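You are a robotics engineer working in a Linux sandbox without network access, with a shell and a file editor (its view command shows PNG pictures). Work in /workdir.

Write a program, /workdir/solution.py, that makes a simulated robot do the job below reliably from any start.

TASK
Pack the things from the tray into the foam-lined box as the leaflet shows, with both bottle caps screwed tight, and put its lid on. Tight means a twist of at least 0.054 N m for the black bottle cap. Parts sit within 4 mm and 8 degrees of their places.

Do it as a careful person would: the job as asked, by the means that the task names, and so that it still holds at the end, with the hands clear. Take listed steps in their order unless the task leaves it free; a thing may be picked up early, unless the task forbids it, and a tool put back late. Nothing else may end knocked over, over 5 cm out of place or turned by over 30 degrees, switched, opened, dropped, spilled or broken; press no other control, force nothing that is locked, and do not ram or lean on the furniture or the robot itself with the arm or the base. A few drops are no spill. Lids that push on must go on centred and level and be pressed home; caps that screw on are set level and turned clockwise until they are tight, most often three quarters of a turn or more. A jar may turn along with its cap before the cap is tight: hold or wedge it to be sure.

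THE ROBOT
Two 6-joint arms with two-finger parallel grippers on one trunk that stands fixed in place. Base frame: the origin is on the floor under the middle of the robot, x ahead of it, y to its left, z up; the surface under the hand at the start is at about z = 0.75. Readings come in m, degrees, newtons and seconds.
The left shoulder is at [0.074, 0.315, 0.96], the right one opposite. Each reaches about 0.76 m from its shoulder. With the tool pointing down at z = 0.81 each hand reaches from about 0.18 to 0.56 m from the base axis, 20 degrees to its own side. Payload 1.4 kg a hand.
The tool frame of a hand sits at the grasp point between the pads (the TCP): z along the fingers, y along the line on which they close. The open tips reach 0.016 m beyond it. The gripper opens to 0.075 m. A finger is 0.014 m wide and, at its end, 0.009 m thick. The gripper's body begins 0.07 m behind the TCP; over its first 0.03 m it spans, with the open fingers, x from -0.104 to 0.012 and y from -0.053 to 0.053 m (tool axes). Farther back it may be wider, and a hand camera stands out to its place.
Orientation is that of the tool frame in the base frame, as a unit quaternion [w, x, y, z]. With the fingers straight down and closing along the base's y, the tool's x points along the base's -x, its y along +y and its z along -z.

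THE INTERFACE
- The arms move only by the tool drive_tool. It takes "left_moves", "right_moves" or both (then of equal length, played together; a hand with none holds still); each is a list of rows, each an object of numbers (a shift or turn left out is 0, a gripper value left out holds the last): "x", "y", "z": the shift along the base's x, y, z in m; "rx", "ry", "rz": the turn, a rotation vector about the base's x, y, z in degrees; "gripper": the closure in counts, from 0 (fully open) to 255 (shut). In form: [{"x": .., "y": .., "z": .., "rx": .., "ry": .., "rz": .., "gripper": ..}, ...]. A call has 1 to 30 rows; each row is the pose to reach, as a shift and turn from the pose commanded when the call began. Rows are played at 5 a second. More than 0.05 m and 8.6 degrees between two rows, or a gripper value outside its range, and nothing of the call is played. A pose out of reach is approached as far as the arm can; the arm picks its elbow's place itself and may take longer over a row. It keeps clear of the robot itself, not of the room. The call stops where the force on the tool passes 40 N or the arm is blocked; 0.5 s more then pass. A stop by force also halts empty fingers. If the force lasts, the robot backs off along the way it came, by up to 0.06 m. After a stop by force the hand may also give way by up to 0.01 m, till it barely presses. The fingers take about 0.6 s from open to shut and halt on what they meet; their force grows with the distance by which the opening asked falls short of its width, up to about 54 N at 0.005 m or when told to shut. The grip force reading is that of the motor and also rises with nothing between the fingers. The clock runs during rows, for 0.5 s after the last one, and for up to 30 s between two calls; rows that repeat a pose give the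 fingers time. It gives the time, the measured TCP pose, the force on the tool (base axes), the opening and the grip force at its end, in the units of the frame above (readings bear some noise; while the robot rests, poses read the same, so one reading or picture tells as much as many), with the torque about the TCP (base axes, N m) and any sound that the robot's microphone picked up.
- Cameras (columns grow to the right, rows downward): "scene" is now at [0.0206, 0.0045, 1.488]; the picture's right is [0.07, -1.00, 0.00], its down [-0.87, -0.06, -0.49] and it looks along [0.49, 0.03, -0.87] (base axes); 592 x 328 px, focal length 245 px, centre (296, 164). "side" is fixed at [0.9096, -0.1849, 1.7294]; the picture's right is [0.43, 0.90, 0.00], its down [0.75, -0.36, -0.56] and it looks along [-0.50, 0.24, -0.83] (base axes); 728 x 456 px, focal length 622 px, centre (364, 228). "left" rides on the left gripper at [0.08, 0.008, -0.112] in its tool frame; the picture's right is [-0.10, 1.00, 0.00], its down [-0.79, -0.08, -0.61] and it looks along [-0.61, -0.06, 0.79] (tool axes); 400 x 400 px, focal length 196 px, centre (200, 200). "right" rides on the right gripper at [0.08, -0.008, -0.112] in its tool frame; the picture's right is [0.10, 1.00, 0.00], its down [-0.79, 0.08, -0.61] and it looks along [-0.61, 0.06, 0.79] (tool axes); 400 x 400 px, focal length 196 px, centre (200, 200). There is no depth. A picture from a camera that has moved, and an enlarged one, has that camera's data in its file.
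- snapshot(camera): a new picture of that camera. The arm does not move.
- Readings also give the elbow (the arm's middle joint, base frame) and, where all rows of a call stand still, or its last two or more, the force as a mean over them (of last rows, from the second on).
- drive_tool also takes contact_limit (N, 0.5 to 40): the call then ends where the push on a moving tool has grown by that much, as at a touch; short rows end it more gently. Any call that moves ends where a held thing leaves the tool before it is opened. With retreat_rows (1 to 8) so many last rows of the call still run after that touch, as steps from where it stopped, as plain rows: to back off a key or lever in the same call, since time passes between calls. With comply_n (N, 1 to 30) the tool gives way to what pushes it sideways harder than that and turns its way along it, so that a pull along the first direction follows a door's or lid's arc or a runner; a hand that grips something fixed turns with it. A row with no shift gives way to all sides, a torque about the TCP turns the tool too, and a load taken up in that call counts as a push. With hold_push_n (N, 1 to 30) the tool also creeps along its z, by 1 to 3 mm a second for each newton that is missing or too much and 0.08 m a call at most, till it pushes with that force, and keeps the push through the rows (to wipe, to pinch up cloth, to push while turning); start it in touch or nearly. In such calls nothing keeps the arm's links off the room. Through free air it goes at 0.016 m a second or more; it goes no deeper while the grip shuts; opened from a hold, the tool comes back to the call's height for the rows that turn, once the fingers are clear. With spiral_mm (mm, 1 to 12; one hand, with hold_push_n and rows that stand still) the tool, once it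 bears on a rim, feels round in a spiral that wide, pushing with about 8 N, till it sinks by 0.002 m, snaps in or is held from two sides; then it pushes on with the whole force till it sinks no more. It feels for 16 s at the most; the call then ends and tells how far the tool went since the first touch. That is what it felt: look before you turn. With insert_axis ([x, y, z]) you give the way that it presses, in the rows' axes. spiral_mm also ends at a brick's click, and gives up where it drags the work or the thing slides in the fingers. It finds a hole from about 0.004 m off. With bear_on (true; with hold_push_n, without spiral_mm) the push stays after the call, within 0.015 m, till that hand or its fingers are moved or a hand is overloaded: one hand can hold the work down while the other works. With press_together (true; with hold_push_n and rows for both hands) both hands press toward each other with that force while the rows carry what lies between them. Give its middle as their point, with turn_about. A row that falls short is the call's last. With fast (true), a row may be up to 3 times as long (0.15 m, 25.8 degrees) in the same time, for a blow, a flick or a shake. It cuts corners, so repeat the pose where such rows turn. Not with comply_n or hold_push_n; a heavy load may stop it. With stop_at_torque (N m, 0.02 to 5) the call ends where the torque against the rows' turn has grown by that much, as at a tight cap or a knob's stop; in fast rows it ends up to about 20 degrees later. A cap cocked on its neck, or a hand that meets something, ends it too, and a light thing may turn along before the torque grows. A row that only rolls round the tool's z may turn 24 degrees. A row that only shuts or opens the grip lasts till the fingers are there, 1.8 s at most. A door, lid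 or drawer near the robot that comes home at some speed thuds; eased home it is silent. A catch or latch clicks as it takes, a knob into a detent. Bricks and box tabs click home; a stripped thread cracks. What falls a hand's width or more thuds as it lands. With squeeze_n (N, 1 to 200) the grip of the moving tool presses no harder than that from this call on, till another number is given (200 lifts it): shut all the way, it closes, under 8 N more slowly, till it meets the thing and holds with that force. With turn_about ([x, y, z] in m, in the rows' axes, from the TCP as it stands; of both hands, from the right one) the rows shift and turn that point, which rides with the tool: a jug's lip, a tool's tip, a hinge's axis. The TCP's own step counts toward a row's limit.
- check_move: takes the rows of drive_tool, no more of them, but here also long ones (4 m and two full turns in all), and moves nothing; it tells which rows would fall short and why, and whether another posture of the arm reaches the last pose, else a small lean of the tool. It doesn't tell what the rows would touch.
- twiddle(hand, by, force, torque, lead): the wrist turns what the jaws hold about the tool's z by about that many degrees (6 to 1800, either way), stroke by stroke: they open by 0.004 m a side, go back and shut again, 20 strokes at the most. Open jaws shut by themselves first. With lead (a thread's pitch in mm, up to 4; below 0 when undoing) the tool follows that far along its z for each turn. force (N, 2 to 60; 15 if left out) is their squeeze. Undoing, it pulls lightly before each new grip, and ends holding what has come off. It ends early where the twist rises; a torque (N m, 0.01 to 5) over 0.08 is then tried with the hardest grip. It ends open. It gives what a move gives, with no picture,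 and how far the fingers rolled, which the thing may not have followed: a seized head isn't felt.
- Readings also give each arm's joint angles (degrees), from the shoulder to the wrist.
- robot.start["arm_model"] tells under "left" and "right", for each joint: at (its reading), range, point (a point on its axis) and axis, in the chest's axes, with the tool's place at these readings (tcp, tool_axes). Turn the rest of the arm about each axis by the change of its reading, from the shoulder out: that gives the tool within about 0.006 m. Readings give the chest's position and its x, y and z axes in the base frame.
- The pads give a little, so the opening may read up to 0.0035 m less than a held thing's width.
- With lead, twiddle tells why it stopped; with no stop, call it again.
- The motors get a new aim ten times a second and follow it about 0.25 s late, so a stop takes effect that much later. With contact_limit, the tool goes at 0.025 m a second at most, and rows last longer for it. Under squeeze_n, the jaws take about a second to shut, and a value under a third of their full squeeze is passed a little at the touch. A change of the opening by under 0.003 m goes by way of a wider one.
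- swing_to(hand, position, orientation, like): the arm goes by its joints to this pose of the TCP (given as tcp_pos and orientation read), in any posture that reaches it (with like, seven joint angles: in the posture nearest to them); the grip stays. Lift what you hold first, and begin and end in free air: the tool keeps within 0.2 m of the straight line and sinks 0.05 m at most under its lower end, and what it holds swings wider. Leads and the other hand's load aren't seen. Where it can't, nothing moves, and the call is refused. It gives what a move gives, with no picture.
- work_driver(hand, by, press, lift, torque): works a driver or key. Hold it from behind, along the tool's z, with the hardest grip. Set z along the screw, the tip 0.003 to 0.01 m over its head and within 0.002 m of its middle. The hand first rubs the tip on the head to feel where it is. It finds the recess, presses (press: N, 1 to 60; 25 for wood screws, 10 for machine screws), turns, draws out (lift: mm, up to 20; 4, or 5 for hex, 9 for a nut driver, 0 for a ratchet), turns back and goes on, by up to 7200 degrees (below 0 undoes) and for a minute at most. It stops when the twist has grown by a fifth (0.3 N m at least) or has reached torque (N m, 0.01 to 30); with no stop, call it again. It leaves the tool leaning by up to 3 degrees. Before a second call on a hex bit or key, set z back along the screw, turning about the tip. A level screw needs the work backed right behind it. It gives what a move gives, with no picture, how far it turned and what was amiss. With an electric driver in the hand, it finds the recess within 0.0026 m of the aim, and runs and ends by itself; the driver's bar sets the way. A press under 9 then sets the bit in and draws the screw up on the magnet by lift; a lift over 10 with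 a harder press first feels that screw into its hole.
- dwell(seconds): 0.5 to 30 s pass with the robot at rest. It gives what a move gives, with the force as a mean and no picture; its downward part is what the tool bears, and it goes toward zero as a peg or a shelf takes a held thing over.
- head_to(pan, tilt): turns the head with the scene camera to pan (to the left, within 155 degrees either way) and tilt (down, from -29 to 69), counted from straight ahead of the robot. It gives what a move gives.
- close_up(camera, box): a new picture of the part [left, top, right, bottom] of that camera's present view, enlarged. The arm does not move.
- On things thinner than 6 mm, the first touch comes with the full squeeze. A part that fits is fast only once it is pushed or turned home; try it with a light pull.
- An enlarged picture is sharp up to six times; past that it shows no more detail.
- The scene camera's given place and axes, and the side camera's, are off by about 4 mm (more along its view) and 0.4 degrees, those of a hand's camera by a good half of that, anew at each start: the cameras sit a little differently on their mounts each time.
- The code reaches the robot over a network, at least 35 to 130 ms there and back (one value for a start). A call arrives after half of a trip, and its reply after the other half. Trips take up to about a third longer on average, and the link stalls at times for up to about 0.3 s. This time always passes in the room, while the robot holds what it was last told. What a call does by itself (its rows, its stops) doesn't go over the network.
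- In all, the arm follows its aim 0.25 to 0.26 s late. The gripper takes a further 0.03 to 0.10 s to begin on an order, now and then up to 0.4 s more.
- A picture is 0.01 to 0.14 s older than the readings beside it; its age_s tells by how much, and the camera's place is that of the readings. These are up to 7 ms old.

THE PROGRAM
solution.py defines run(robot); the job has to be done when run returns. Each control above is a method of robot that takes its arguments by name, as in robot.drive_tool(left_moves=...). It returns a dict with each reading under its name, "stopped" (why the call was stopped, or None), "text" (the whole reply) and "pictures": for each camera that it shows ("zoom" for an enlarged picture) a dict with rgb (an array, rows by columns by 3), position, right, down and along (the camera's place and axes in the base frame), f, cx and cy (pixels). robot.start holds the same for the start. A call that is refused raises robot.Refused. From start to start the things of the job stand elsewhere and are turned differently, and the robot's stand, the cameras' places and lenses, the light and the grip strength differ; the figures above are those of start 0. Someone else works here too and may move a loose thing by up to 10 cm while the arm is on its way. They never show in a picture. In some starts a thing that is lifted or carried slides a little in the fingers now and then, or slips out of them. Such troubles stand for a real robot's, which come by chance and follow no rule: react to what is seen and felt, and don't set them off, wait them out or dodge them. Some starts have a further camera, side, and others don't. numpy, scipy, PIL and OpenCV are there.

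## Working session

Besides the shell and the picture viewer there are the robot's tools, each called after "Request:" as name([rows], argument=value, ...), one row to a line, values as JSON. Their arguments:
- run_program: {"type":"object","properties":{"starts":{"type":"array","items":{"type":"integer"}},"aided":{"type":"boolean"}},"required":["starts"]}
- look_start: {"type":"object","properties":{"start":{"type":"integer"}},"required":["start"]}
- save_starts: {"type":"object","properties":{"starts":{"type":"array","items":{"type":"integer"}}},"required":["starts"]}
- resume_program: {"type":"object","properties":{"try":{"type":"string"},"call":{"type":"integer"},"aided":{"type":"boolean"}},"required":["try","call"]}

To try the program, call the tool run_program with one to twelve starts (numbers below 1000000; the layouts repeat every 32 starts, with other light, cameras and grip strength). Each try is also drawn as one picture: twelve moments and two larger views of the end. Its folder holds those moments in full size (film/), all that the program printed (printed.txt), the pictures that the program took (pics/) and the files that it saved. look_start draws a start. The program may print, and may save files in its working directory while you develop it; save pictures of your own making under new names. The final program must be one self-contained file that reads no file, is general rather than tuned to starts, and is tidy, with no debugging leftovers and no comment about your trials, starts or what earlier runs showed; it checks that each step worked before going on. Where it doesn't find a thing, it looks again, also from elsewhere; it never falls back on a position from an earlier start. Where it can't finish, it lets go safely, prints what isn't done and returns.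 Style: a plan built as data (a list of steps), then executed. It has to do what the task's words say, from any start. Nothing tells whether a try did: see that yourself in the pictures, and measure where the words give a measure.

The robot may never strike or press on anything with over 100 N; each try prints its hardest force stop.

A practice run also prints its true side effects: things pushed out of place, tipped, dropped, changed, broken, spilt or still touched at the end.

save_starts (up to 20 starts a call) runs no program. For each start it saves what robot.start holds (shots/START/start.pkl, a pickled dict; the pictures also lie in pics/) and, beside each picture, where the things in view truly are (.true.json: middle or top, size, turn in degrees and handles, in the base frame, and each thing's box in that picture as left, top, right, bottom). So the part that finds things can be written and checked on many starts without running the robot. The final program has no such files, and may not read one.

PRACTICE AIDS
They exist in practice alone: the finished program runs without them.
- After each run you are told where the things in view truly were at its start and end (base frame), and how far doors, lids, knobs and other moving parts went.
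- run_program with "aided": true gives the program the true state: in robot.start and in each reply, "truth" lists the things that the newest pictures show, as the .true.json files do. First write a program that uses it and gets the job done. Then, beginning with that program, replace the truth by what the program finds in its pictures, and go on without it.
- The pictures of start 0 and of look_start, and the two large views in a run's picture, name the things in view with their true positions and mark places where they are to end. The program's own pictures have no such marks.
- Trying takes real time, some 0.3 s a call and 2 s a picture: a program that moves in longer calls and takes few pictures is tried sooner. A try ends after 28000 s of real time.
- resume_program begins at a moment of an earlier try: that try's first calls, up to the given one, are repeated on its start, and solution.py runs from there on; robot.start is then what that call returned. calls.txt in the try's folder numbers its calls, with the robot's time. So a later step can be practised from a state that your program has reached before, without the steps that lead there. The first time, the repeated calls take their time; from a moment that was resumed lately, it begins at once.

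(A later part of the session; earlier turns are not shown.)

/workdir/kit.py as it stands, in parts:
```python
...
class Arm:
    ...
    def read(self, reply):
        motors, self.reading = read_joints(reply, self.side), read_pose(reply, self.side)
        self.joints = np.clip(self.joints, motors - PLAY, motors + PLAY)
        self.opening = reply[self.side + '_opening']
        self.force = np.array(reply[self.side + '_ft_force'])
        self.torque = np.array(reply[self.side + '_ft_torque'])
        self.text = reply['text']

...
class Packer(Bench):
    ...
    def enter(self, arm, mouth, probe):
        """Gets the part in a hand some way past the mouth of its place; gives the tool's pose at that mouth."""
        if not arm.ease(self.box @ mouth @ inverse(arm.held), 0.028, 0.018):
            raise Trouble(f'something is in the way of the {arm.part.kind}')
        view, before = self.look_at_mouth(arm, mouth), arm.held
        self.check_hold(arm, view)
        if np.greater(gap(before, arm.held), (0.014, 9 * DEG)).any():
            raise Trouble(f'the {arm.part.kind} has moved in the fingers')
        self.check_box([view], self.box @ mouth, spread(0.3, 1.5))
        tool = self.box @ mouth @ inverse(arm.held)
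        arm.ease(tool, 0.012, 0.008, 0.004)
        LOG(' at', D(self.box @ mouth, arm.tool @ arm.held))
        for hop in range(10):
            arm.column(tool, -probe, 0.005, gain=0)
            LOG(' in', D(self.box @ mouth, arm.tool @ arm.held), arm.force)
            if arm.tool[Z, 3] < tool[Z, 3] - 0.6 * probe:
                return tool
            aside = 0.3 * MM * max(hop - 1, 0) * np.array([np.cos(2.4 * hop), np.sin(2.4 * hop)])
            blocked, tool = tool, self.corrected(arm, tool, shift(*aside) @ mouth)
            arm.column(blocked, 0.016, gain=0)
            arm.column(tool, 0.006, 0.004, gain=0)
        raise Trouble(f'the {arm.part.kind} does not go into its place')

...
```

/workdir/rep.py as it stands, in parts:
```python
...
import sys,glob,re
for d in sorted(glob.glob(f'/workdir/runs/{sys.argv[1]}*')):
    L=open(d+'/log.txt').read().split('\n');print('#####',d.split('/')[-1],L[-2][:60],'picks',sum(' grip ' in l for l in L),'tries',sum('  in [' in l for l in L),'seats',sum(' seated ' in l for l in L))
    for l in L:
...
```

View /workdir/runs/034_start115/film.png

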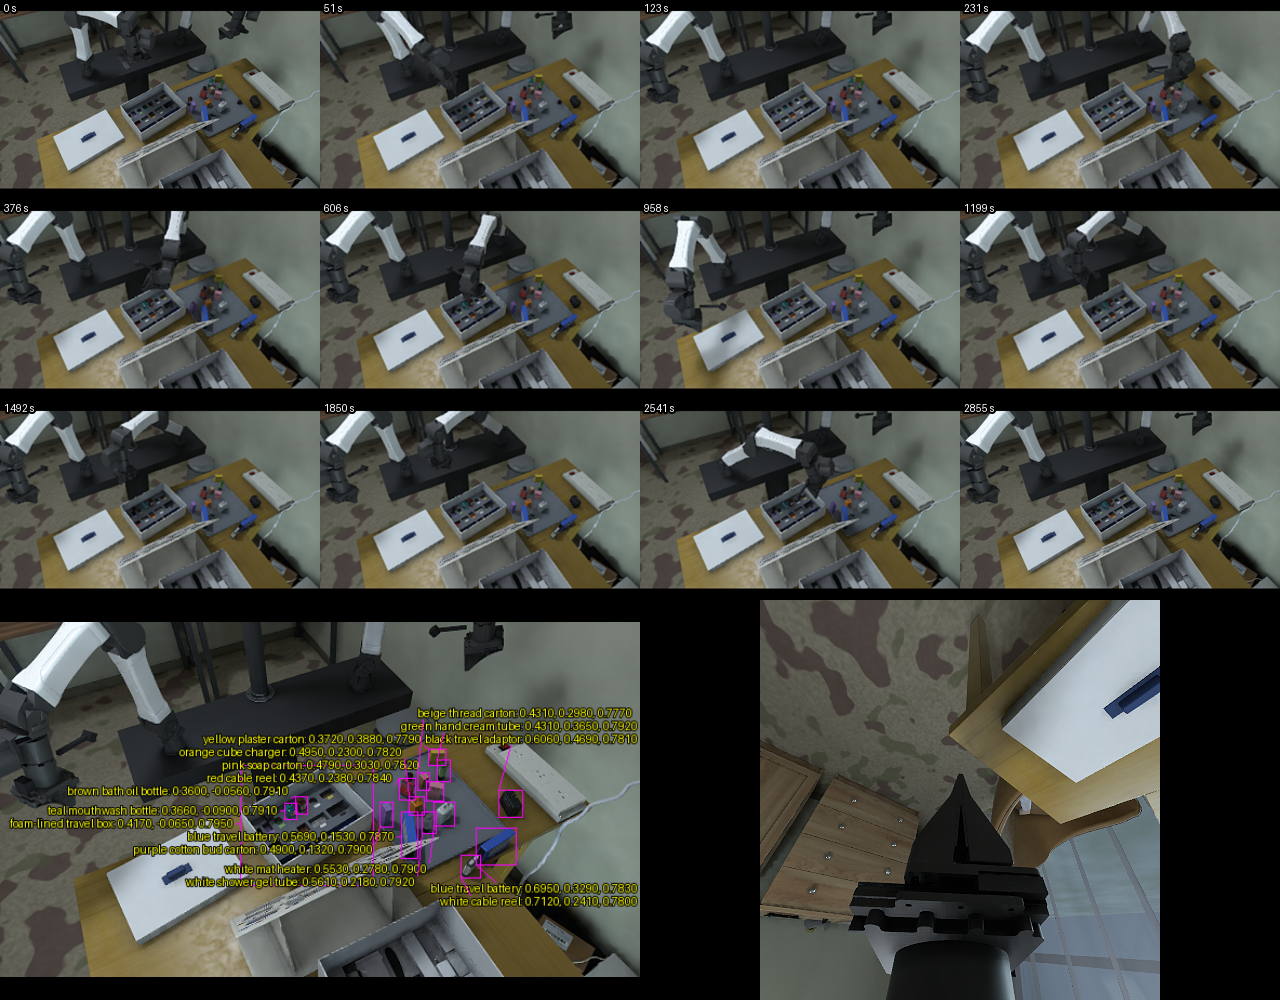

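```bash
cd /workdir; cat > t74.py <<'E'
"""t74.py RUN: the picks that ended in 'does not go'"""
import sys,glob,re
for d in sorted(glob.glob(f'/workdir/runs/{sys.argv[1]}*')):
    L=open(d+'/log.txt').read().split('\n')
    for i,l in enumerate(L):
        if 'does not go' in l and (len(sys.argv)<3 or re.search(sys.argv[2],l)):
            j=max(k for k in range(i) if ' cost ' in L[k]);print('#####',d[-12:])
            for x in L[j:i]:
                if not any(w in x for w in (' around',' box ',' opening')): print(re.sub(r'^\[(\d+) \S+ \S+\]',r'\1',x)[:150])
E
python t74.py 034 "the cap"
```

```text
##### 034_start126
272 cap brown cap left final cost 4.6 slant 30 tilt 0 [-7.25   0.    21.657] [0. 1. 0.]
274  sight 0.69 60 [-0.1 0.3 0.0 | -0.0 0.0 0.4]
279  sight 0.59 62 [0.3 0.0 0.4 | 0.0 0.0 0.0]
280  down [-0.5 -1.0 -0.3 | 0.1 -0.1 0.1] [0.6 0.5 1.2]
281  last sight 0.59 62 [0.0 0.1 0.4 | 0.0 -0.0 -0.0]
282  grip 0.0201 0.020622053116575258 [1.4 0.2 1.1 | 0.1 -0.1 0.2] [0.9 0.6 0.4]
285  hold 0.28 0.56 43 [0.5 0.0 1.0 | 0.0 0.2 0.0] [2.9 -0.0 1.5 | -0.1 -1.9 0.0] 1
285  hold 0.56 0.58 44 [0.0 0.0 0.0 | -0.0 0.0 0.0] [-8.6 0.1 9.3 | 0.2 44.4 -0.0] 21
287  hold 0.7 0.69 43 [0.1 -0.0 0.0 | -0.0 0.0 -0.0] [0.7 -0.1 -0.3 | -0.1 0.1 -0.0] 1
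287  hold 0.7 0.72 43 [0.1 -0.0 0.0 | -0.0 0.0 -0.0] [3.9 -0.2 2.9 | -0.1 -55.4 -0.0] 21
288  sight 0.73 122 [-0.2 -0.1 -0.2 | -0.0 -0.1 -0.4]
291  hold 0.58 0.62 43 [0.0 -0.0 0.2 | 0.0 -0.1 -0.0] [0.5 -0.2 -0.1 | -0.0 -3.7 -0.0] 1
291  hold 0.58 0.66 43 [0.0 -0.0 0.2 | 0.0 -0.1 -0.0] [3.3 0.2 3.1 | 0.2 -55.9 0.2] 21
294  at [-0.5 -0.7 3.4 | -0.3 0.1 0.1]
295  in [2.8 3.8 -0.3 | 0.6 -0.5 0.0] [-0.4 -0.1  1.8]
296  rests 0.55 43 [2.7 3.5 0.1 | 0.4 -0.5 -0.1] [-0.8 0.1 0.1 | -0.0 0.1 0.0]
299  in [-0.7 -0.7 -0.6 | 0.3 -0.3 -0.1] [0.2 0.5 2.4]
300  rests 0.57 41 [-1.1 -0.4 -0.1 | 0.2 -0.2 -0.1] [-0.6 0.1 -0.1 | 0.1 0.1 -0.0]
303  in [-0.2 0.1 -0.2 | 0.2 -0.1 -0.1] [ 1.6 -1.   0.1]
304  rests 0.56 41 [0.4 0.5 -0.0 | -0.1 0.2 -0.1] [0.1 0.0 -0.0 | -0.1 0.3 0.0]
307  in [-0.3 -0.9 -0.1 | -0.1 0.1 0.1] [-0.1 -0.1  3.7]
308  rests 0.59 41 [0.2 -1.7 -0.1 | -0.2 0.1 -0.1] [0.1 -0.1 -0.1 | 0.0 0.0 -0.0]
311  in [0.1 0.2 -0.6 | 0.2 0.3 -0.0] [0.  0.5 3.1]
312  rests 0.58 41 [0.4 1.2 -0.1 | 0.2 0.2 0.0] [-0.3 0.1 -0.1 | 0.0 -0.0 0.0]
315  in [-1.6 0.2 0.0 | 0.0 -0.1 0.1] [ 1.7 -0.4  2.6]
316  rests 0.59 42 [-2.0 0.6 0.0 | -0.2 -0.1 -0.0] [-0.1 0.1 0.0 | -0.0 0.0 0.0]
319  in [1.4 -0.6 -0.0 | 0.0 -0.3 0.2] [ 0.5 -0.3  3.6]
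320  rests 0.57 42 [2.2 -2.1 -0.0 | -0.1 -0.3 0.1] [0.1 -0.0 -0.0 | -0.0 -0.0 0.0]
323  in [-1.5 0.3 -0.2 | -0.1 0.2 -0.1] [ 1.2 -0.2  2.6]
324  rests 0.57 45 [0.3 1.6 -0.0 | -0.3 0.2 -0.3] [0.4 -0.1 -0.0 | -0.0 0.1 -0.0]
327  in [-0.2 0.5 -0.3 | 0.4 -0.2 0.5] [-0.3  0.6  2.5]
328  rests 0.59 41 [-2.0 -0.4 -0.1 | 0.4 -0.4 0.5] [-0.5 0.1 -0.1 | 0.0 -0.1 0.0]
331  in [1.1 -1.8 -0.1 | -0.3 0.2 -0.4] [ 0.4 -0.6  5.3]
332  rests 0.56 41 [4.1 -3.1 -0.0 | -0.3 0.2 -0.5] [0.2 0.0 -0.0 | 0.0 0.1 -0.0]
##### 034_start130
249 cap brown cap left final cost 5.7 slant 45 tilt 0 [-12.374   0.     21.474] [0. 1. 0.]
253  sight 0.56 62 [2.2 0.3 0.2 | 0.0 0.0 0.2]
256  sight 0.56 68 [0.3 0.2 0.8 | -0.1 0.0 -0.0]
257  down [0.3 0.4 -1.0 | -0.3 0.1 0.0] [ 0.5 -0.7  0.9]
258  last sight 0.6 62 [-0.1 -0.0 0.0 | 0.1 -0.0 -0.0]
259  grip 0.0199 0.020622053116575258 [0.8 0.1 0.6 | 0.0 -0.2 0.1] [ 0.  -0.7  0.5]
262  hold 0.48 0.66 45 [0.5 0.5 1.8 | 0.0 -0.3 0.1] [2.8 0.2 1.4 | 0.1 -3.1 0.0] 1
262  hold 0.48 0.66 45 [0.5 0.5 1.8 | 0.0 -0.3 0.1] [2.8 0.2 1.4 | 0.1 -3.1 0.0] 21
264  hold 0.72 0.77 50 [0.5 0.3 1.8 | 0.0 -0.2 0.0] [1.3 0.3 1.8 | -0.1 0.1 0.1] 1
265  sight 0.73 121 [0.4 0.0 -0.2 | 0.1 0.2 -0.2]
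268  hold 0.44 0.58 45 [0.4 0.1 1.3 | 0.1 -0.1 0.0] [3.1 -0.0 1.2 | 0.1 -2.4 -0.0] 1
268  hold 0.44 0.55 45 [0.4 0.1 1.3 | 0.1 -0.1 0.0] [8.4 0.4 -13.4 | 0.2 -18.8 0.1] 21
271  at [0.4 -0.7 4.3 | -0.1 0.1 0.0]
272  in [3.3 2.6 -0.4 | 0.7 -0.7 0.0] [0.7 0.4 1.7]
273  rests 0.54 56 [1.8 3.5 -0.3 | 0.4 -0.6 -0.0] [-2.0 0.7 -0.3 | -0.1 -0.1 0.0]
276  in [-1.1 0.9 -0.9 | 0.4 -0.3 -0.1] [0.2 0.2 1.8]
277  rests 0.54 46 [1.2 1.3 0.5 | 0.1 -0.3 -0.3] [1.8 -0.3 0.5 | -0.1 -0.1 -0.0]
280  in [1.1 -0.7 0.1 | 0.3 -0.7 0.1] [-0.5  1.   2.2]
281  rests 0.47 46 [3.3 -0.5 0.1 | 0.1 -0.5 0.0] [1.6 -0.1 0.1 | 0.0 0.0 0.0]
284  in [-0.9 -0.3 -0.7 | 0.2 0.1 0.0] [-0.2 -0.7  1.5]
285  rests 0.5 46 [0.1 -1.0 -0.1 | 0.1 -0.2 -0.1] [0.4 -0.1 -0.1 | 0.2 -0.2 -0.0]
288  in [-0.8 0.7 -0.8 | 0.5 -0.1 0.3] [1.2 0.3 1.5]
289  rests 0.54 49 [1.3 0.5 -0.1 | 0.2 -0.3 -0.0] [0.0 0.0 -0.1 | 0.1 -0.3 0.0]
292  in [-2.3 -0.0 -0.9 | 0.3 0.0 0.2] [ 0.  -1.   1.2]
293  rests 0.62 57 [-4.6 0.8 0.1 | -0.2 -0.2 -0.0] [-1.5 0.3 0.1 | -0.4 -0.3 0.0]
296  in [1.2 -0.2 -0.0 | 0.2 -0.5 0.1] [0.7 0.3 0.7]
297  rests 0.58 46 [2.7 -1.8 0.2 | 0.3 -0.7 0.1] [0.6 -0.2 0.2 | 0.1 -0.4 -0.0]
300  in [-0.7 0.6 -0.3 | 0.1 -0.4 0.2] [-1.1 -0.9  1.8]
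301  rests 0.6 44 [0.9 2.0 0.4 | 0.1 -0.7 0.1] [0.4 -0.1 0.4 | 0.1 -0.3 0.0]
304  in [-0.9 -1.2 -0.0 | -0.0 -0.4 -0.1] [-0.9  1.4  0.9]
305  rests 0.59 44 [-2.1 -1.2 0.4 | -0.2 -0.5 -0.2] [0.5 0.0 0.4 | 0.1 -0.2 -0.0]
308  in [2.4 -0.8 -0.0 | 0.1 -0.6 0.1] [1.7 0.  1.9]
309  rests 0.58 44 [4.7 -1.0 0.3 | -0.2 -0.8 0.0] [-0.2 0.0 0.3 | -0.1 -0.2 -0.0]
##### 034_start130
366 cap brown cap left final cost 5.3 slant 45 tilt 0 [-10.717  -6.187  21.474] [-0.5    0.866  0.   ]
368  sight 0.6 74 [-0.0 -0.8 0.5 | -0.1 0.0 -0.1]
371  sight 0.58 73 [0.2 -0.5 -0.3 | -0.0 -0.1 0.0]
372  down [0.2 0.2 1.0 | 0.1 -0.2 -0.1] [-0.4  1.1  1.1]
373  last sight 0.53 64 [0.1 -0.2 -0.4 | -0.0 -0.0 -0.0]
374  grip 0.019 0.020622053116575258 [0.0 0.1 -0.1 | -0.1 -0.2 -0.1] [-0.4 -0.3  0.5]
377  hold 0.58 0.66 44 [0.2 0.8 1.0 | 0.4 -0.3 0.1] [3.4 2.1 0.3 | 1.4 -2.0 0.0] 1
377  hold 0.58 0.66 44 [0.2 0.8 1.0 | 0.4 -0.3 0.1] [3.4 2.1 0.3 | 1.4 -2.0 0.0] 21
379  hold 0.65 0.69 40 [0.2 0.1 1.1 | 0.1 -0.0 -0.0] [2.3 1.5 0.8 | 0.4 -0.4 0.0] 1
379  hold 0.65 0.72 40 [0.2 0.1 1.1 | 0.1 -0.0 -0.0] [7.0 4.1 -0.6 | 3.3 -5.6 0.0] 21
380  sight 0.75 86 [0.1 -0.1 -0.0 | 0.1 0.1 0.0]
383  hold 0.5 0.68 43 [0.2 0.4 1.0 | 0.2 -0.0 0.0] [3.2 2.1 0.3 | 1.3 -2.0 0.0] 1
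383  hold 0.5 0.68 43 [0.2 0.4 1.0 | 0.2 -0.0 0.0] [3.2 2.1 0.3 | 1.3 -2.0 0.0] 21
386  at [0.1 -0.2 2.9 | -0.1 -0.2 -0.0]
387  in [3.0 -1.2 2.0 | -0.4 -1.0 0.1] [-0.8  0.8  2.2]
388  rests 0.49 29 [4.1 -0.5 0.1 | -0.3 -0.7 0.0] [1.0 0.6 0.1 | -0.0 0.2 0.0]
391  in [1.0 0.0 0.2 | -0.3 -0.2 0.0] [-0.4 -0.2  2. ]
392  rests 0.53 29 [1.4 -0.0 0.0 | -0.3 -0.1 -0.0] [0.3 -0.1 0.0 | -0.0 0.1 -0.0]
395  in [0.7 -1.0 0.6 | -0.0 -0.2 0.1] [ 0.2 -1.4  2.1]
396  rests 0.52 29 [1.3 -0.8 0.1 | 0.0 -0.2 0.1] [0.4 0.1 0.1 | -0.0 -0.0 0.0]
399  in [-0.5 0.4 0.0 | 0.1 0.2 0.0] [-0.6 -0.5  2. ]
400  rests 0.5 29 [-1.0 -0.4 -0.1 | 0.3 0.3 0.0] [0.1 -0.9 -0.1 | 0.1 0.1 0.0]
403  in [0.9 -0.5 0.4 | -0.3 -0.0 0.0] [-0.3 -0.4  1.4]
404  rests 0.49 30 [0.6 -0.4 -0.1 | -0.2 0.1 0.0] [-0.9 0.8 -0.1 | -0.0 0.1 -0.0]
407  in [-0.8 0.4 0.0 | -0.1 0.2 -0.0] [-0.5  0.9  1.9]
408  rests 0.49 32 [-1.3 1.7 -0.1 | -0.1 0.3 -0.0] [-0.6 0.1 -0.1 | -0.0 0.0 0.0]
411  in [-0.4 -0.9 0.3 | 0.1 -0.4 -0.3] [-0.4 -0.2  1. ]
412  rests 0.53 30 [-1.1 -2.1 0.1 | 0.3 -0.3 -0.3] [0.4 -0.1 0.1 | 0.1 0.0 -0.0]
415  in [0.5 1.5 0.0 | -0.1 0.2 0.1] [-0.7  0.4  2. ]
416  rests 0.51 28 [2.0 1.2 -0.1 | -0.1 0.3 0.1] [-0.3 -0.3 -0.1 | -0.1 0.1 -0.0]
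419  in [-1.2 0.3 0.4 | 0.0 0.0 0.2] [-0.2  0.5  2. ]
420  rests 0.49 29 [-2.7 2.1 -0.0 | 0.2 0.3 0.2] [0.1 0.5 -0.0 | 0.0 0.2 0.0]
423  in [0.9 -1.3 -0.4 | -0.2 -0.0 -0.1] [ 0.5 -0.1  1. ]
424  rests 0.57 32 [-0.4 -4.3 -0.4 | -0.2 0.0 -0.1] [-1.6 -0.6 -0.4 | -0.0 0.0 -0.0]
##### 034_start131
281 cap brown cap left final cost 4.7 slant 30 tilt 0 [ 0.     7.25  21.657] [ 1. -0.  0.]
285  sight 0.7 60 [-0.8 1.3 -0.0 | -0.0 0.0 -0.2]
288  sight 0.58 60 [0.2 0.7 -0.2 | -0.0 0.1 -0.0]
289  down [-0.5 0.5 -0.8 | 0.1 -0.3 0.1] [-0.1 -0.4  0.3]
290  last sight 0.52 61 [0.2 0.1 -0.1 | 0.0 0.1 -0.0]
291  grip 0.0195 0.020622053116575258 [0.9 -0.5 1.5 | -0.2 0.0 0.0] [2.2 0.  1.6]
294  hold 0.46 0.53 43 [0.2 -0.6 1.1 | -0.3 -0.2 0.0] [0.1 -3.6 -0.1 | -1.9 -0.0 0.0] 1
294  hold 0.46 0.64 43 [0.2 -0.6 1.1 | -0.3 -0.2 0.0] [-0.6 10.0 -21.5 | 19.7 0.4 0.1] 21
296  hold 0.58 0.66 44 [0.1 -0.5 0.9 | -0.1 -0.1 0.0] [-0.2 -4.2 -0.5 | -1.6 0.1 -0.0] 1
296  hold 0.58 0.66 44 [0.1 -0.5 0.9 | -0.1 -0.1 0.0] [-0.2 -4.2 -0.5 | -1.6 0.1 -0.0] 21
297  sight 0.69 112 [-0.0 -0.0 -0.1 | 0.3 -0.0 -0.4]
300  hold 0.47 0.52 44 [0.3 -0.6 1.0 | -0.4 -0.1 0.0] [0.4 -0.0 1.5 | 2.4 -0.1 0.0] 1
300  hold 0.47 0.52 44 [0.3 -0.6 1.0 | -0.4 -0.1 0.0] [0.4 -0.0 1.5 | 2.4 -0.1 0.0] 21
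303  at [-0.3 1.1 2.4 | 0.0 0.1 0.0]
304  in [1.2 -1.9 0.1 | -0.5 -0.4 0.0] [-0.4  1.5  0.9]
305  rests 0.49 47 [2.2 -1.2 0.1 | -0.6 -0.4 0.2] [-0.1 0.0 0.1 | -0.2 0.0 0.0]
308  in [0.3 -1.8 0.1 | -0.3 -0.1 -0.2] [ 0.8 -1.3  2.6]
309  rests 0.48 44 [1.4 -2.2 0.2 | -0.7 -0.1 -0.2] [0.3 -0.9 0.1 | -0.4 0.0 0.0]
312  in [-2.4 -0.2 -2.2 | -0.1 0.0 -0.0] [0.3 0.8 0.9]
313  rests 0.42 42 [-0.1 4.2 -0.2 | -0.2 -0.0 0.1] [0.4 3.9 -0.2 | -0.1 -0.0 -0.0]
316  in [-0.8 -0.9 2.2 | -0.3 0.1 -0.1] [0.2 0.  2.8]
317  rests 0.48 44 [-0.5 -2.9 0.3 | -0.2 0.1 -0.0] [-0.7 -3.1 0.3 | -0.1 0.1 -0.0]
320  in [-1.4 1.2 -3.2 | -0.0 0.1 -0.0] [-0.3 -0.8  0.3]
321  rests 0.41 50 [0.1 4.1 -0.2 | 0.1 0.2 -0.1] [0.5 3.4 -0.2 | 0.0 -0.0 -0.0]
324  in [-0.0 -2.3 3.6 | -0.4 0.0 0.1] [ 0.4 -0.9  4.3]
325  rests 0.49 43 [1.2 -4.3 0.4 | -0.5 -0.1 0.2] [-0.5 -3.7 0.4 | -0.1 0.0 -0.0]
328  in [-2.2 0.1 0.1 | 0.1 -0.0 -0.3] [ 0.1 -0.9  1.1]
329  rests 0.48 43 [-2.1 0.8 -0.0 | 0.2 -0.2 -0.2] [0.3 0.5 0.0 | -0.0 -0.1 -0.0]
332  in [-1.1 -0.8 -2.0 | 0.1 0.3 0.0] [0.3 0.2 0.6]
333  rests 0.48 53 [2.2 2.7 -0.2 | 0.1 0.3 0.1] [0.5 3.6 -0.3 | -0.1 0.0 -0.0]
336  in [-1.9 -0.2 2.3 | -0.4 0.0 -0.1] [ 0.6 -0.2  4.8]
337  rests 0.41 43 [-2.9 -1.6 0.3 | -0.1 -0.0 0.0] [-1.5 -4.2 0.3 | 0.2 0.0 -0.0]
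340  in [-2.1 -1.4 -0.5 | 0.2 0.0 -0.1] [-0.6  1.6  0.3]
341  rests 0.45 44 [-1.3 -2.7 -0.1 | -0.1 -0.1 -0.1] [0.9 0.6 -0.1 | -0.4 0.0 -0.0]
```

```bash
cd /workdir; cat > t75.py <<'E'
"""t75.py KINDREGEX RUN...: one line per insertion"""
import sys,glob,re,numpy as np
def vec(s): return np.array(s.replace('|','').split(),float)
for run in sys.argv[2:]:
  for d in sorted(glob.glob(f'/workdir/runs/{run}*')):
    try: L=open(d+'/log.txt').read().split('\n')
    except OSError: continue
    for i,l in enumerate(L):
        if '  at [' in l:
            j=max(k for k in range(i) if ' cost ' in L[k]);m=re.search(r'\] (.*) (left|right) (\w+) cost (\S+) slant (\d+) tilt (\S+)',L[j])
            if not re.search(sys.argv[1],m[1]): continue
            k=i+1;ins=[]
            while k<len(L) and not any(w in L[k] for w in ('seated','TROUBLE')):
                if '  in [' in L[k]: ins.append(vec(re.search(r'in \[(.*?)\]',L[k])[1]))
                k+=1
            at=vec(re.search(r'at \[(.*?)\]',l)[1])
            print(d[-12:].replace('_start',':'),l[1:].split()[0],m[1][-12:],m[2][0],m[3][0],'sl',m[5],'at',at[:3],'n',len(ins),'FAIL' if k<len(L) and 'TROUBLE' in L[k] else 'ok',' '.join('(%.1f %.1f %.1f)'%tuple(v[:3]) for v in ins[:4]))
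E
python t75.py cap 029 031 034
```

```text
029:103 557 cap teal cap l f sl 0 at [0.2 1.  6.9] n 1 ok (-0.5 -0.9 -8.4)
029:104 163 cap teal cap l f sl 0 at [0.4 0.2 4.4] n 1 ok (-0.0 -0.1 -6.9)
029:105 153 cap teal cap l f sl 0 at [0.1 1.5 4.1] n 10 ok (1.2 -1.3 -2.2) (0.1 -0.4 -2.5) (-1.9 -1.6 1.2) (-0.7 1.0 -1.4)
029:106 178 cap teal cap r f sl 0 at [ 1.3 -0.4  4. ] n 1 ok (0.3 0.3 -6.9)
031:107 171 cap teal cap r f sl 45 at [0.4 0.5 5. ] n 1 ok (-0.5 -0.6 -6.6)
031:107 272 ap brown cap r f sl 0 at [-0.7  0.1  4.2] n 1 ok (0.4 0.3 -6.1)
031:108 163 cap teal cap l f sl 0 at [ 0.3 -0.1  4.7] n 1 ok (-0.2 -0.2 -8.3)
031:108 245 ap brown cap l f sl 15 at [-0.8  0.1  2.7] n 1 ok (0.2 0.5 -5.9)
031:109 170 cap teal cap r f sl 0 at [ 0.7 -0.3  4.3] n 1 ok (0.0 -0.6 -5.6)
031:109 259 ap brown cap l f sl 15 at [1.4 0.2 4.6] n 2 ok (0.6 -0.0 -2.8) (-0.5 0.3 -5.7)
031:110 247 cap teal cap l f sl 0 at [-0.6  1.2  5.5] n 1 ok (-0.3 0.0 -5.3)
031:110 327 ap brown cap l f sl 0 at [ 0.5 -1.   5.6] n 1 ok (0.1 0.2 -6.2)
031:111 186 cap teal cap l f sl 0 at [-0.5 -0.2  4.8] n 1 ok (0.7 -0.6 -7.6)
031:111 266 ap brown cap l f sl 0 at [-0.3  0.4  4.9] n 1 ok (0.7 0.6 -7.2)
031:112 161 cap teal cap l f sl 0 at [-1.1  0.6  4.8] n 1 ok (-0.0 -0.3 -7.4)
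031:112 223 ap brown cap l f sl 30 at [ 0.  -0.4  3.5] n 14 FAIL (-2.8 2.1 -0.8) (0.0 0.9 -0.3) (0.2 -0.9 -0.0) (0.2 -1.4 0.3)
031:112 331 ap brown cap l f sl 30 at [-0.6 -0.   3.4] n 1 ok (0.2 -0.4 -7.0)
031:114 158 cap teal cap l f sl 15 at [-0.6 -0.7  3.3] n 1 ok (0.1 0.1 -6.9)
031:114 252 ap brown cap l f sl 0 at [-0.4  0.1  4.5] n 1 ok (0.7 -0.2 -6.4)
034:115 181 cap teal cap l f sl 15 at [-0.9 -0.2  3.2] n 1 ok (1.3 0.4 -4.4)
034:116 162 cap teal cap l f sl 0 at [ 0.3 -0.4  6.1] n 1 ok (0.8 0.2 -4.4)
034:116 241 ap brown cap l f sl 15 at [-0.1  0.3  4.5] n 1 ok (0.2 -0.2 -8.0)
034:120 163 cap teal cap l f sl 0 at [-1.   0.7  6.6] n 1 ok (-0.4 -0.2 -5.2)
034:120 328 ap brown cap l f sl 0 at [-0.1 -0.5  3.1] n 1 ok (-0.3 -0.4 -5.6)
034:124 331 cap teal cap l f sl 0 at [-0.7  0.7  5.8] n 1 ok (0.2 -0.7 -7.0)
034:124 412 ap brown cap l f sl 0 at [0.4 0.2 2.5] n 2 ok (1.1 -0.6 -2.4) (-0.2 0.1 -5.2)
034:125 303 cap teal cap l f sl 30 at [-0.4 -0.9  3.9] n 1 ok (0.3 0.4 -6.5)
034:125 394 ap brown cap l f sl 30 at [-0.6 -0.   4.2] n 1 ok (0.9 -0.3 -7.6)
034:126 195 cap teal cap l f sl 45 at [0.2 0.5 2.6] n 1 ok (0.2 0.3 -5.6)
034:126 294 ap brown cap l f sl 30 at [-0.5 -0.7  3.4] n 10 FAIL (2.8 3.8 -0.3) (-0.7 -0.7 -0.6) (-0.2 0.1 -0.2) (-0.3 -0.9 -0.1)
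034:126 409 ap brown cap l f sl 30 at [-0.2  0.6  4.5] n 2 ok (3.5 -0.1 -1.9) (-1.4 -1.3 -6.5)
034:130 172 cap teal cap l f sl 30 at [ 0.1 -1.   2.3] n 8 ok (-1.6 1.1 -1.2) (-0.6 -0.4 -1.4) (1.2 0.3 -1.6) (0.9 0.2 -0.1)
034:130 271 ap brown cap l f sl 45 at [ 0.4 -0.7  4.3] n 10 FAIL (3.3 2.6 -0.4) (-1.1 0.9 -0.9) (1.1 -0.7 0.1) (-0.9 -0.3 -0.7)
034:130 386 ap brown cap l f sl 45 at [ 0.1 -0.2  2.9] n 10 FAIL (3.0 -1.2 2.0) (1.0 0.0 0.2) (0.7 -1.0 0.6) (-0.5 0.4 0.0)
034:130 501 ap brown cap l f sl 30 at [ 0.1 -0.2  4.9] n 1 ok (0.0 -0.6 -7.3)
034:131 238 cap teal cap r f sl 0 at [ 0.  -0.3  3.8] n 1 ok (-0.3 -0.2 -7.4)
034:131 303 ap brown cap l f sl 30 at [-0.3  1.1  2.4] n 10 FAIL (1.2 -1.9 0.1) (0.3 -1.8 0.1) (-2.4 -0.2 -2.2) (-0.8 -0.9 2.2)
034:131 420 ap brown cap l f sl 15 at [-0.1  0.1  2.5] n 1 ok (-0.5 -0.1 -8.7)
034:141 161 cap teal cap r f sl 0 at [ 0.2 -1.3  5.4] n 2 ok (-0.1 -1.3 -2.4) (0.3 1.5 -7.5)
034:141 241 ap brown cap l f sl 0 at [0.4 0.3 2.9] n 1 ok (-0.2 -0.3 -5.3)
034:145 159 cap teal cap l f sl 0 at [-0.9 -0.7  5.3] n 2 ok (0.6 -0.4 -3.0) (-0.8 0.2 -6.5)
034:145 242 ap brown cap l f sl 0 at [ 0.  -0.   3.5] n 1 ok (-0.4 0.4 -6.4)
```

```bash
cd /workdir; python t75.py '^(?!cap)' 029 031 034 > o1.txt; awk '{for(i=1;i<=NF;i++) if($i=="sl") s=$(i+1); for(i=1;i<=NF;i++) if($i=="n") n=$(i+1); b=int((s+7)/15)*15; T[b]++; if(n==1) A[b]++; if(n>3) B[b]++; if($0~/FAIL/) F[b]++} END{for(b in T) print b,T[b],"first",A[b],">3",B[b],"fail",F[b]}' o1.txt | sort -n; grep -v " n 1 " o1.txt | cut -c1-200
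```

```text
0 63 first 51 >3 1 fail 1
15 88 first 68 >3  fail 1
30 88 first 74 >3 7 fail 4
45 9 first 6 >3 2 fail 2
60 2 first  >3 2 fail 2
029:103 492  teal bottle l f sl 0 at [-2.5 -1.4  7.6] n 2 ok (-2.0 -0.9 -3.3) (0.9 1.5 -12.2)
029:106 105  teal bottle r f sl 30 at [-0.   0.4  3.7] n 6 ok (0.3 -0.2 -1.1) (0.8 -0.2 -0.7) (-0.3 0.8 -0.4) (0.0 -0.3 -0.4)
031:107 487 left battery r f sl 30 at [ 0.4 -1.   4.3] n 3 ok (0.1 -1.1 -2.7) (0.7 2.3 4.2) (0.7 -1.1 -6.0)
031:107 553 ight battery l f sl 30 at [-0.1 -0.6  6.5] n 2 ok (1.2 -0.8 0.4) (-1.0 -1.2 -8.0)
031:107 676 ptor adaptor r f sl 30 at [-0.6  1.8  5.8] n 4 ok (-0.2 -0.4 -2.7) (0.7 1.9 -1.6) (-0.2 -0.4 -1.8) (1.6 -0.4 -12.3)
031:107 1012 hread thread r f sl 0 at [-0.2  0.8  4. ] n 2 ok (0.6 -1.5 -2.1) (0.3 0.8 -10.8)
031:107 1100  cotton buds r f sl 0 at [ 0.4 -1.2  3.3] n 2 ok (-0.8 1.1 -4.7) (0.4 -0.1 -12.7)
031:108 373 ight battery l f sl 30 at [ 1.  -0.   2.4] n 2 ok (1.8 1.0 -2.3) (-1.5 0.9 -10.2)
031:108 637 e white tube r f sl 15 at [-0.1 -0.4  3. ] n 2 ok (-0.3 0.7 -3.3) (-1.4 -0.1 -12.4)
031:108 696 hread thread r f sl 0 at [-0.3  1.7  3.4] n 2 ok (0.1 -0.3 -3.3) (-0.0 -0.2 -12.9)
031:108 727 ers plasters l f sl 15 at [ 0.7 -0.2  3.3] n 3 ok (0.9 0.8 -1.9) (-0.1 -0.7 0.4) (1.2 2.5 -14.9)
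031:109 111  teal bottle l f sl 15 at [0.4 0.4 4.3] n 2 ok (-1.6 -0.4 -2.1) (0.6 0.3 -12.5)
031:110 403 soap soap l f sl 30 at [0.7 0.2 4.3] n 4 ok (2.3 -1.1 -1.5) (-1.5 -1.9 -0.9) (1.0 2.3 -1.3) (-1.8 1.4 -14.9)
031:110 813 hread thread r f sl 0 at [ 0.3 -0.6  4.4] n 2 ok (-0.7 0.8 -2.2) (-0.8 -0.5 -14.1)
031:110 845 ers plasters l f sl 15 at [ 0.1 -0.6  3.9] n 3 ok (-0.2 -1.2 -3.1) (-0.8 1.0 -0.2) (-0.5 0.9 -13.7)
031:110 878  cotton buds l f sl 15 at [-0.4 -0.4  3.2] n 2 ok (-0.2 0.2 -0.7) (2.3 0.6 -12.2)
031:111 153 brown bottle l f sl 15 at [0.8 0.1 4.7] n 2 ok (-0.8 -1.6 -2.6) (-0.5 1.2 -12.7)
031:111 427 ight battery l f sl 30 at [ 0.5 -0.1  4.8] n 14 FAIL (-3.5 -3.1 -2.3) (-1.8 0.7 -5.0) (-3.4 -2.2 3.4) (-2.2 -0.4 4.4)
031:111 533 ight battery l f sl 30 at [ 1.3 -0.1  2.5] n 14 FAIL (-0.7 -0.2 -1.1) (1.0 0.4 -1.4) (-0.8 -0.9 -0.1) (0.1 -0.9 -0.3)
031:111 960 hread thread r f sl 0 at [-0.1  0.1  3.2] n 2 ok (2.1 -0.6 -1.7) (0.1 0.7 -13.5)
031:112 525 ptor adaptor l f sl 0 at [-0.5 -0.3  4.1] n 2 ok (1.4 1.1 -3.6) (1.2 -0.9 -14.1)
031:114 128 brown bottle l f sl 15 at [-0.2  0.2  3.6] n 2 ok (-1.5 -1.5 -2.4) (1.0 0.1 -13.6)
031:114 583 e white tube l f sl 15 at [1.6 0.2 3.6] n 2 ok (-0.3 -0.0 -2.5) (-0.3 0.1 -13.4)
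034:116 522 eater heater l a sl 62 at [-0.1 -0.5  4.6] n 10 FAIL (-3.3 -1.6 1.1) (-0.8 3.1 -3.5) (-2.6 -6.0 3.5) (3.1 1.6 -4.1)
034:120 131 brown bottle l f sl 15 at [-0.   0.6  3.9] n 2 ok (-0.8 -0.4 -2.2) (0.5 0.0 -13.2)
034:120 455 ight battery l a sl 48 at [-0.6 -0.1  3. ] n 10 FAIL (-2.6 -3.1 -1.0) (-0.1 -1.0 1.4) (-1.9 -3.7 3.8) (2.2 3.4 -1.0)
034:120 629 ptor adaptor l f sl 15 at [1.1 1.  1.2] n 2 ok (1.1 1.3 -2.7) (-0.5 -1.3 -12.4)
034:120 829 hread thread r f sl 0 at [-0.3 -0.2  4.3] n 2 ok (-0.5 0.1 -3.0) (0.2 0.0 -13.2)
034:120 858 ers plasters l f sl 15 at [0.8 0.4 2.3] n 2 ok (-0.3 -0.6 -2.3) (0.5 0.1 -13.2)
034:124 872 hread thread r f sl 0 at [-0.3 -0.2  2.7] n 2 ok (1.1 -1.3 -2.1) (0.5 1.4 -11.7)
034:124 957  cotton buds l f sl 0 at [-1.   0.2  2.2] n 10 FAIL (-1.1 -0.3 -3.0) (0.9 -0.7 -1.3) (0.8 -0.7 -0.4) (1.0 -0.7 -1.5)
034:125 131 brown bottle l f sl 30 at [1.2 0.9 3.3] n 10 FAIL (-3.0 -2.5 -1.1) (0.0 -0.6 0.2) (0.3 -0.6 -0.5) (-0.0 0.8 -0.2)
034:125 531 left battery l f sl 30 at [-0.9 -0.3  3.9] n 3 ok (1.8 1.2 -0.1) (-1.0 -2.0 -0.9) (0.9 -0.1 -7.8)
034:125 894 e white tube r f sl 30 at [0.1 0.1 5.4] n 2 ok (0.2 -1.8 0.6) (0.4 -0.1 -11.3)
034:126 959 ers plasters l f sl 15 at [-0.3  0.4  2.8] n 2 ok (-1.4 -1.4 -1.9) (-1.4 -0.4 -14.9)
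034:130 768 ight battery r f sl 30 at [ 0.4 -0.8  5.1] n 2 ok (1.2 -2.7 -1.4) (0.7 -0.8 -5.4)
034:130 915 eater heater l a sl 62 at [-0.2  1.4  4.2] n 10 FAIL (-3.2 -0.0 -1.7) (-0.3 -0.3 -0.0) (-1.2 -0.6 -0.0) (0.2 -0.5 -0.4)
034:130 1335 e white tube l f sl 15 at [ 0.2 -1.2  3.1] n 2 ok (1.3 1.3 0.5) (0.1 -0.7 -10.4)
034:130 1454 ers plasters l f sl 15 at [0.8 0.6 2.9] n 3 ok (1.2 2.1 -1.8) (-0.2 -2.4 -0.2) (1.2 -0.9 -13.5)
034:130 1514  cotton buds r f sl 15 at [ 0.  -0.6  5.2] n 2 ok (0.2 0.0 -3.4) (0.5 -0.2 -14.0)
034:131 721 ptor adaptor l f sl 15 at [1.  0.9 2.8] n 2 ok (-0.9 -1.2 -3.5) (-0.9 0.5 -8.9)
034:131 753 eater heater l f sl 30 at [0.8 0.9 2.9] n 2 ok (-1.2 0.3 -7.7) (-0.4 -0.1 -11.6)
034:131 1001 hread thread r f sl 0 at [ 1.  -0.6  3.8] n 3 ok (0.1 -1.4 -4.1) (-3.0 1.1 -0.8) (-0.0 -0.4 -11.7)
034:131 1065  cotton buds l f sl 45 at [-0.5 -0.1  5.3] n 10 FAIL (-4.5 -0.7 -4.4) (1.2 0.6 -0.0) (-0.6 -1.0 -1.5) (-0.7 0.8 -1.4)
034:131 1183  cotton buds r f sl 45 at [ 0.3 -1.3  3.8] n 2 ok (0.4 -0.1 -1.7) (1.1 0.4 -14.0)
034:141 441 rger charger l f sl 15 at [ 0.1 -1.   3.3] n 2 ok (1.1 -0.0 -3.1) (-0.0 -0.9 -11.3)
034:145 129 brown bottle l f sl 15 at [ 0.1 -1.2  6.3] n 2 ok (0.7 -0.3 -2.5) (-0.8 1.0 -12.9)
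034:145 535 e green tube l f sl 15 at [-0.1 -0.2  2.6] n 2 ok (-0.0 0.7 -1.1) (-1.7 0.1 -12.1)
034:145 563 e white tube l f sl 30 at [-2.4 -1.7  4.8] n 10 FAIL (-3.9 -1.5 -2.4) (-6.6 -1.4 -1.4) (1.6 -0.1 2.0) (5.7 0.4 -1.4)
034:145 751 hread thread r f sl 0 at [0.4 0.4 4. ] n 2 ok (-0.7 -0.2 -3.1) (0.3 -0.2 -13.3)
034:145 806  cotton buds l f sl 15 at [-1.3  0.6  5.1] n 2 ok (-0.6 -0.5 -2.5) (0.8 -0.1 -12.3)
```

```bash
cd /workdir; ls; wc -l src/*.py; ls runs | tail -20
```

```text
__pycache__
aided.py
build.py
colours.pkl
dev.py
e1.py
e2.py
e3.py
fitted.pkl
harness.py
k0.py
kit.py
lib.py
m103.pkl
mont.py
o1.txt
o2.txt
pics
rep.py
rr.py
runs
sets.pkl
sf.py
shots
solution.py
src
src_v1
src_v2
src_v3
start0
sub.py
t1.py
t10.py
t11.py
t12.py
t13.py
t14.py
t15.py
t16.py
t17.py
t18.py
t19.py
t2.py
t20.py
t21.py
t22.py
t23.py
t24.py
t25.py
t26.py
t27.py
t3.py
t30.py
t31.py
t32.py
t33.py
t34.py
t35.py
t4.py
t40.py
t41.py
t42.py
t43.py
t44.py
t45.py
t46.py
t47.py
t48.py
t5.py
t50.py
t51.py
t52.py
t53.py
t54.py
t55.py
t56.py
t57.py
t58.py
t59.py
t6.py
t60.py
t61.py
t62.py
t63.py
t64.py
t65.py
t66.py
t67.py
t68.py
t69.py
t7.py
t70.py
t71.py
t72.py
t73.py
t74.py
t75.py
t8.py
t9.py
truth.py
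v
v008.pkl
vis0.py
   161 src/10_geo.py
    99 src/20_shape.py
   105 src/30_cat.py
   228 src/40_see.py
    38 src/45_room.py
    86 src/50_arm.py
   232 src/55_move.py
   193 src/60_plan.py
   145 src/62_find.py
   355 src/70_job.py
   353 src/75_work.py
   199 src/80_run.py
    20 src/99_dev.py
  2214 total
031_start110
031_start111
031_start112
031_start113
031_start114
032_start113
033_start107
033_start108
033_start110
033_start113
034_start115
034_start116
034_start120
034_start124
034_start125
034_start126
034_start130
034_start131
034_start141
034_start145
```

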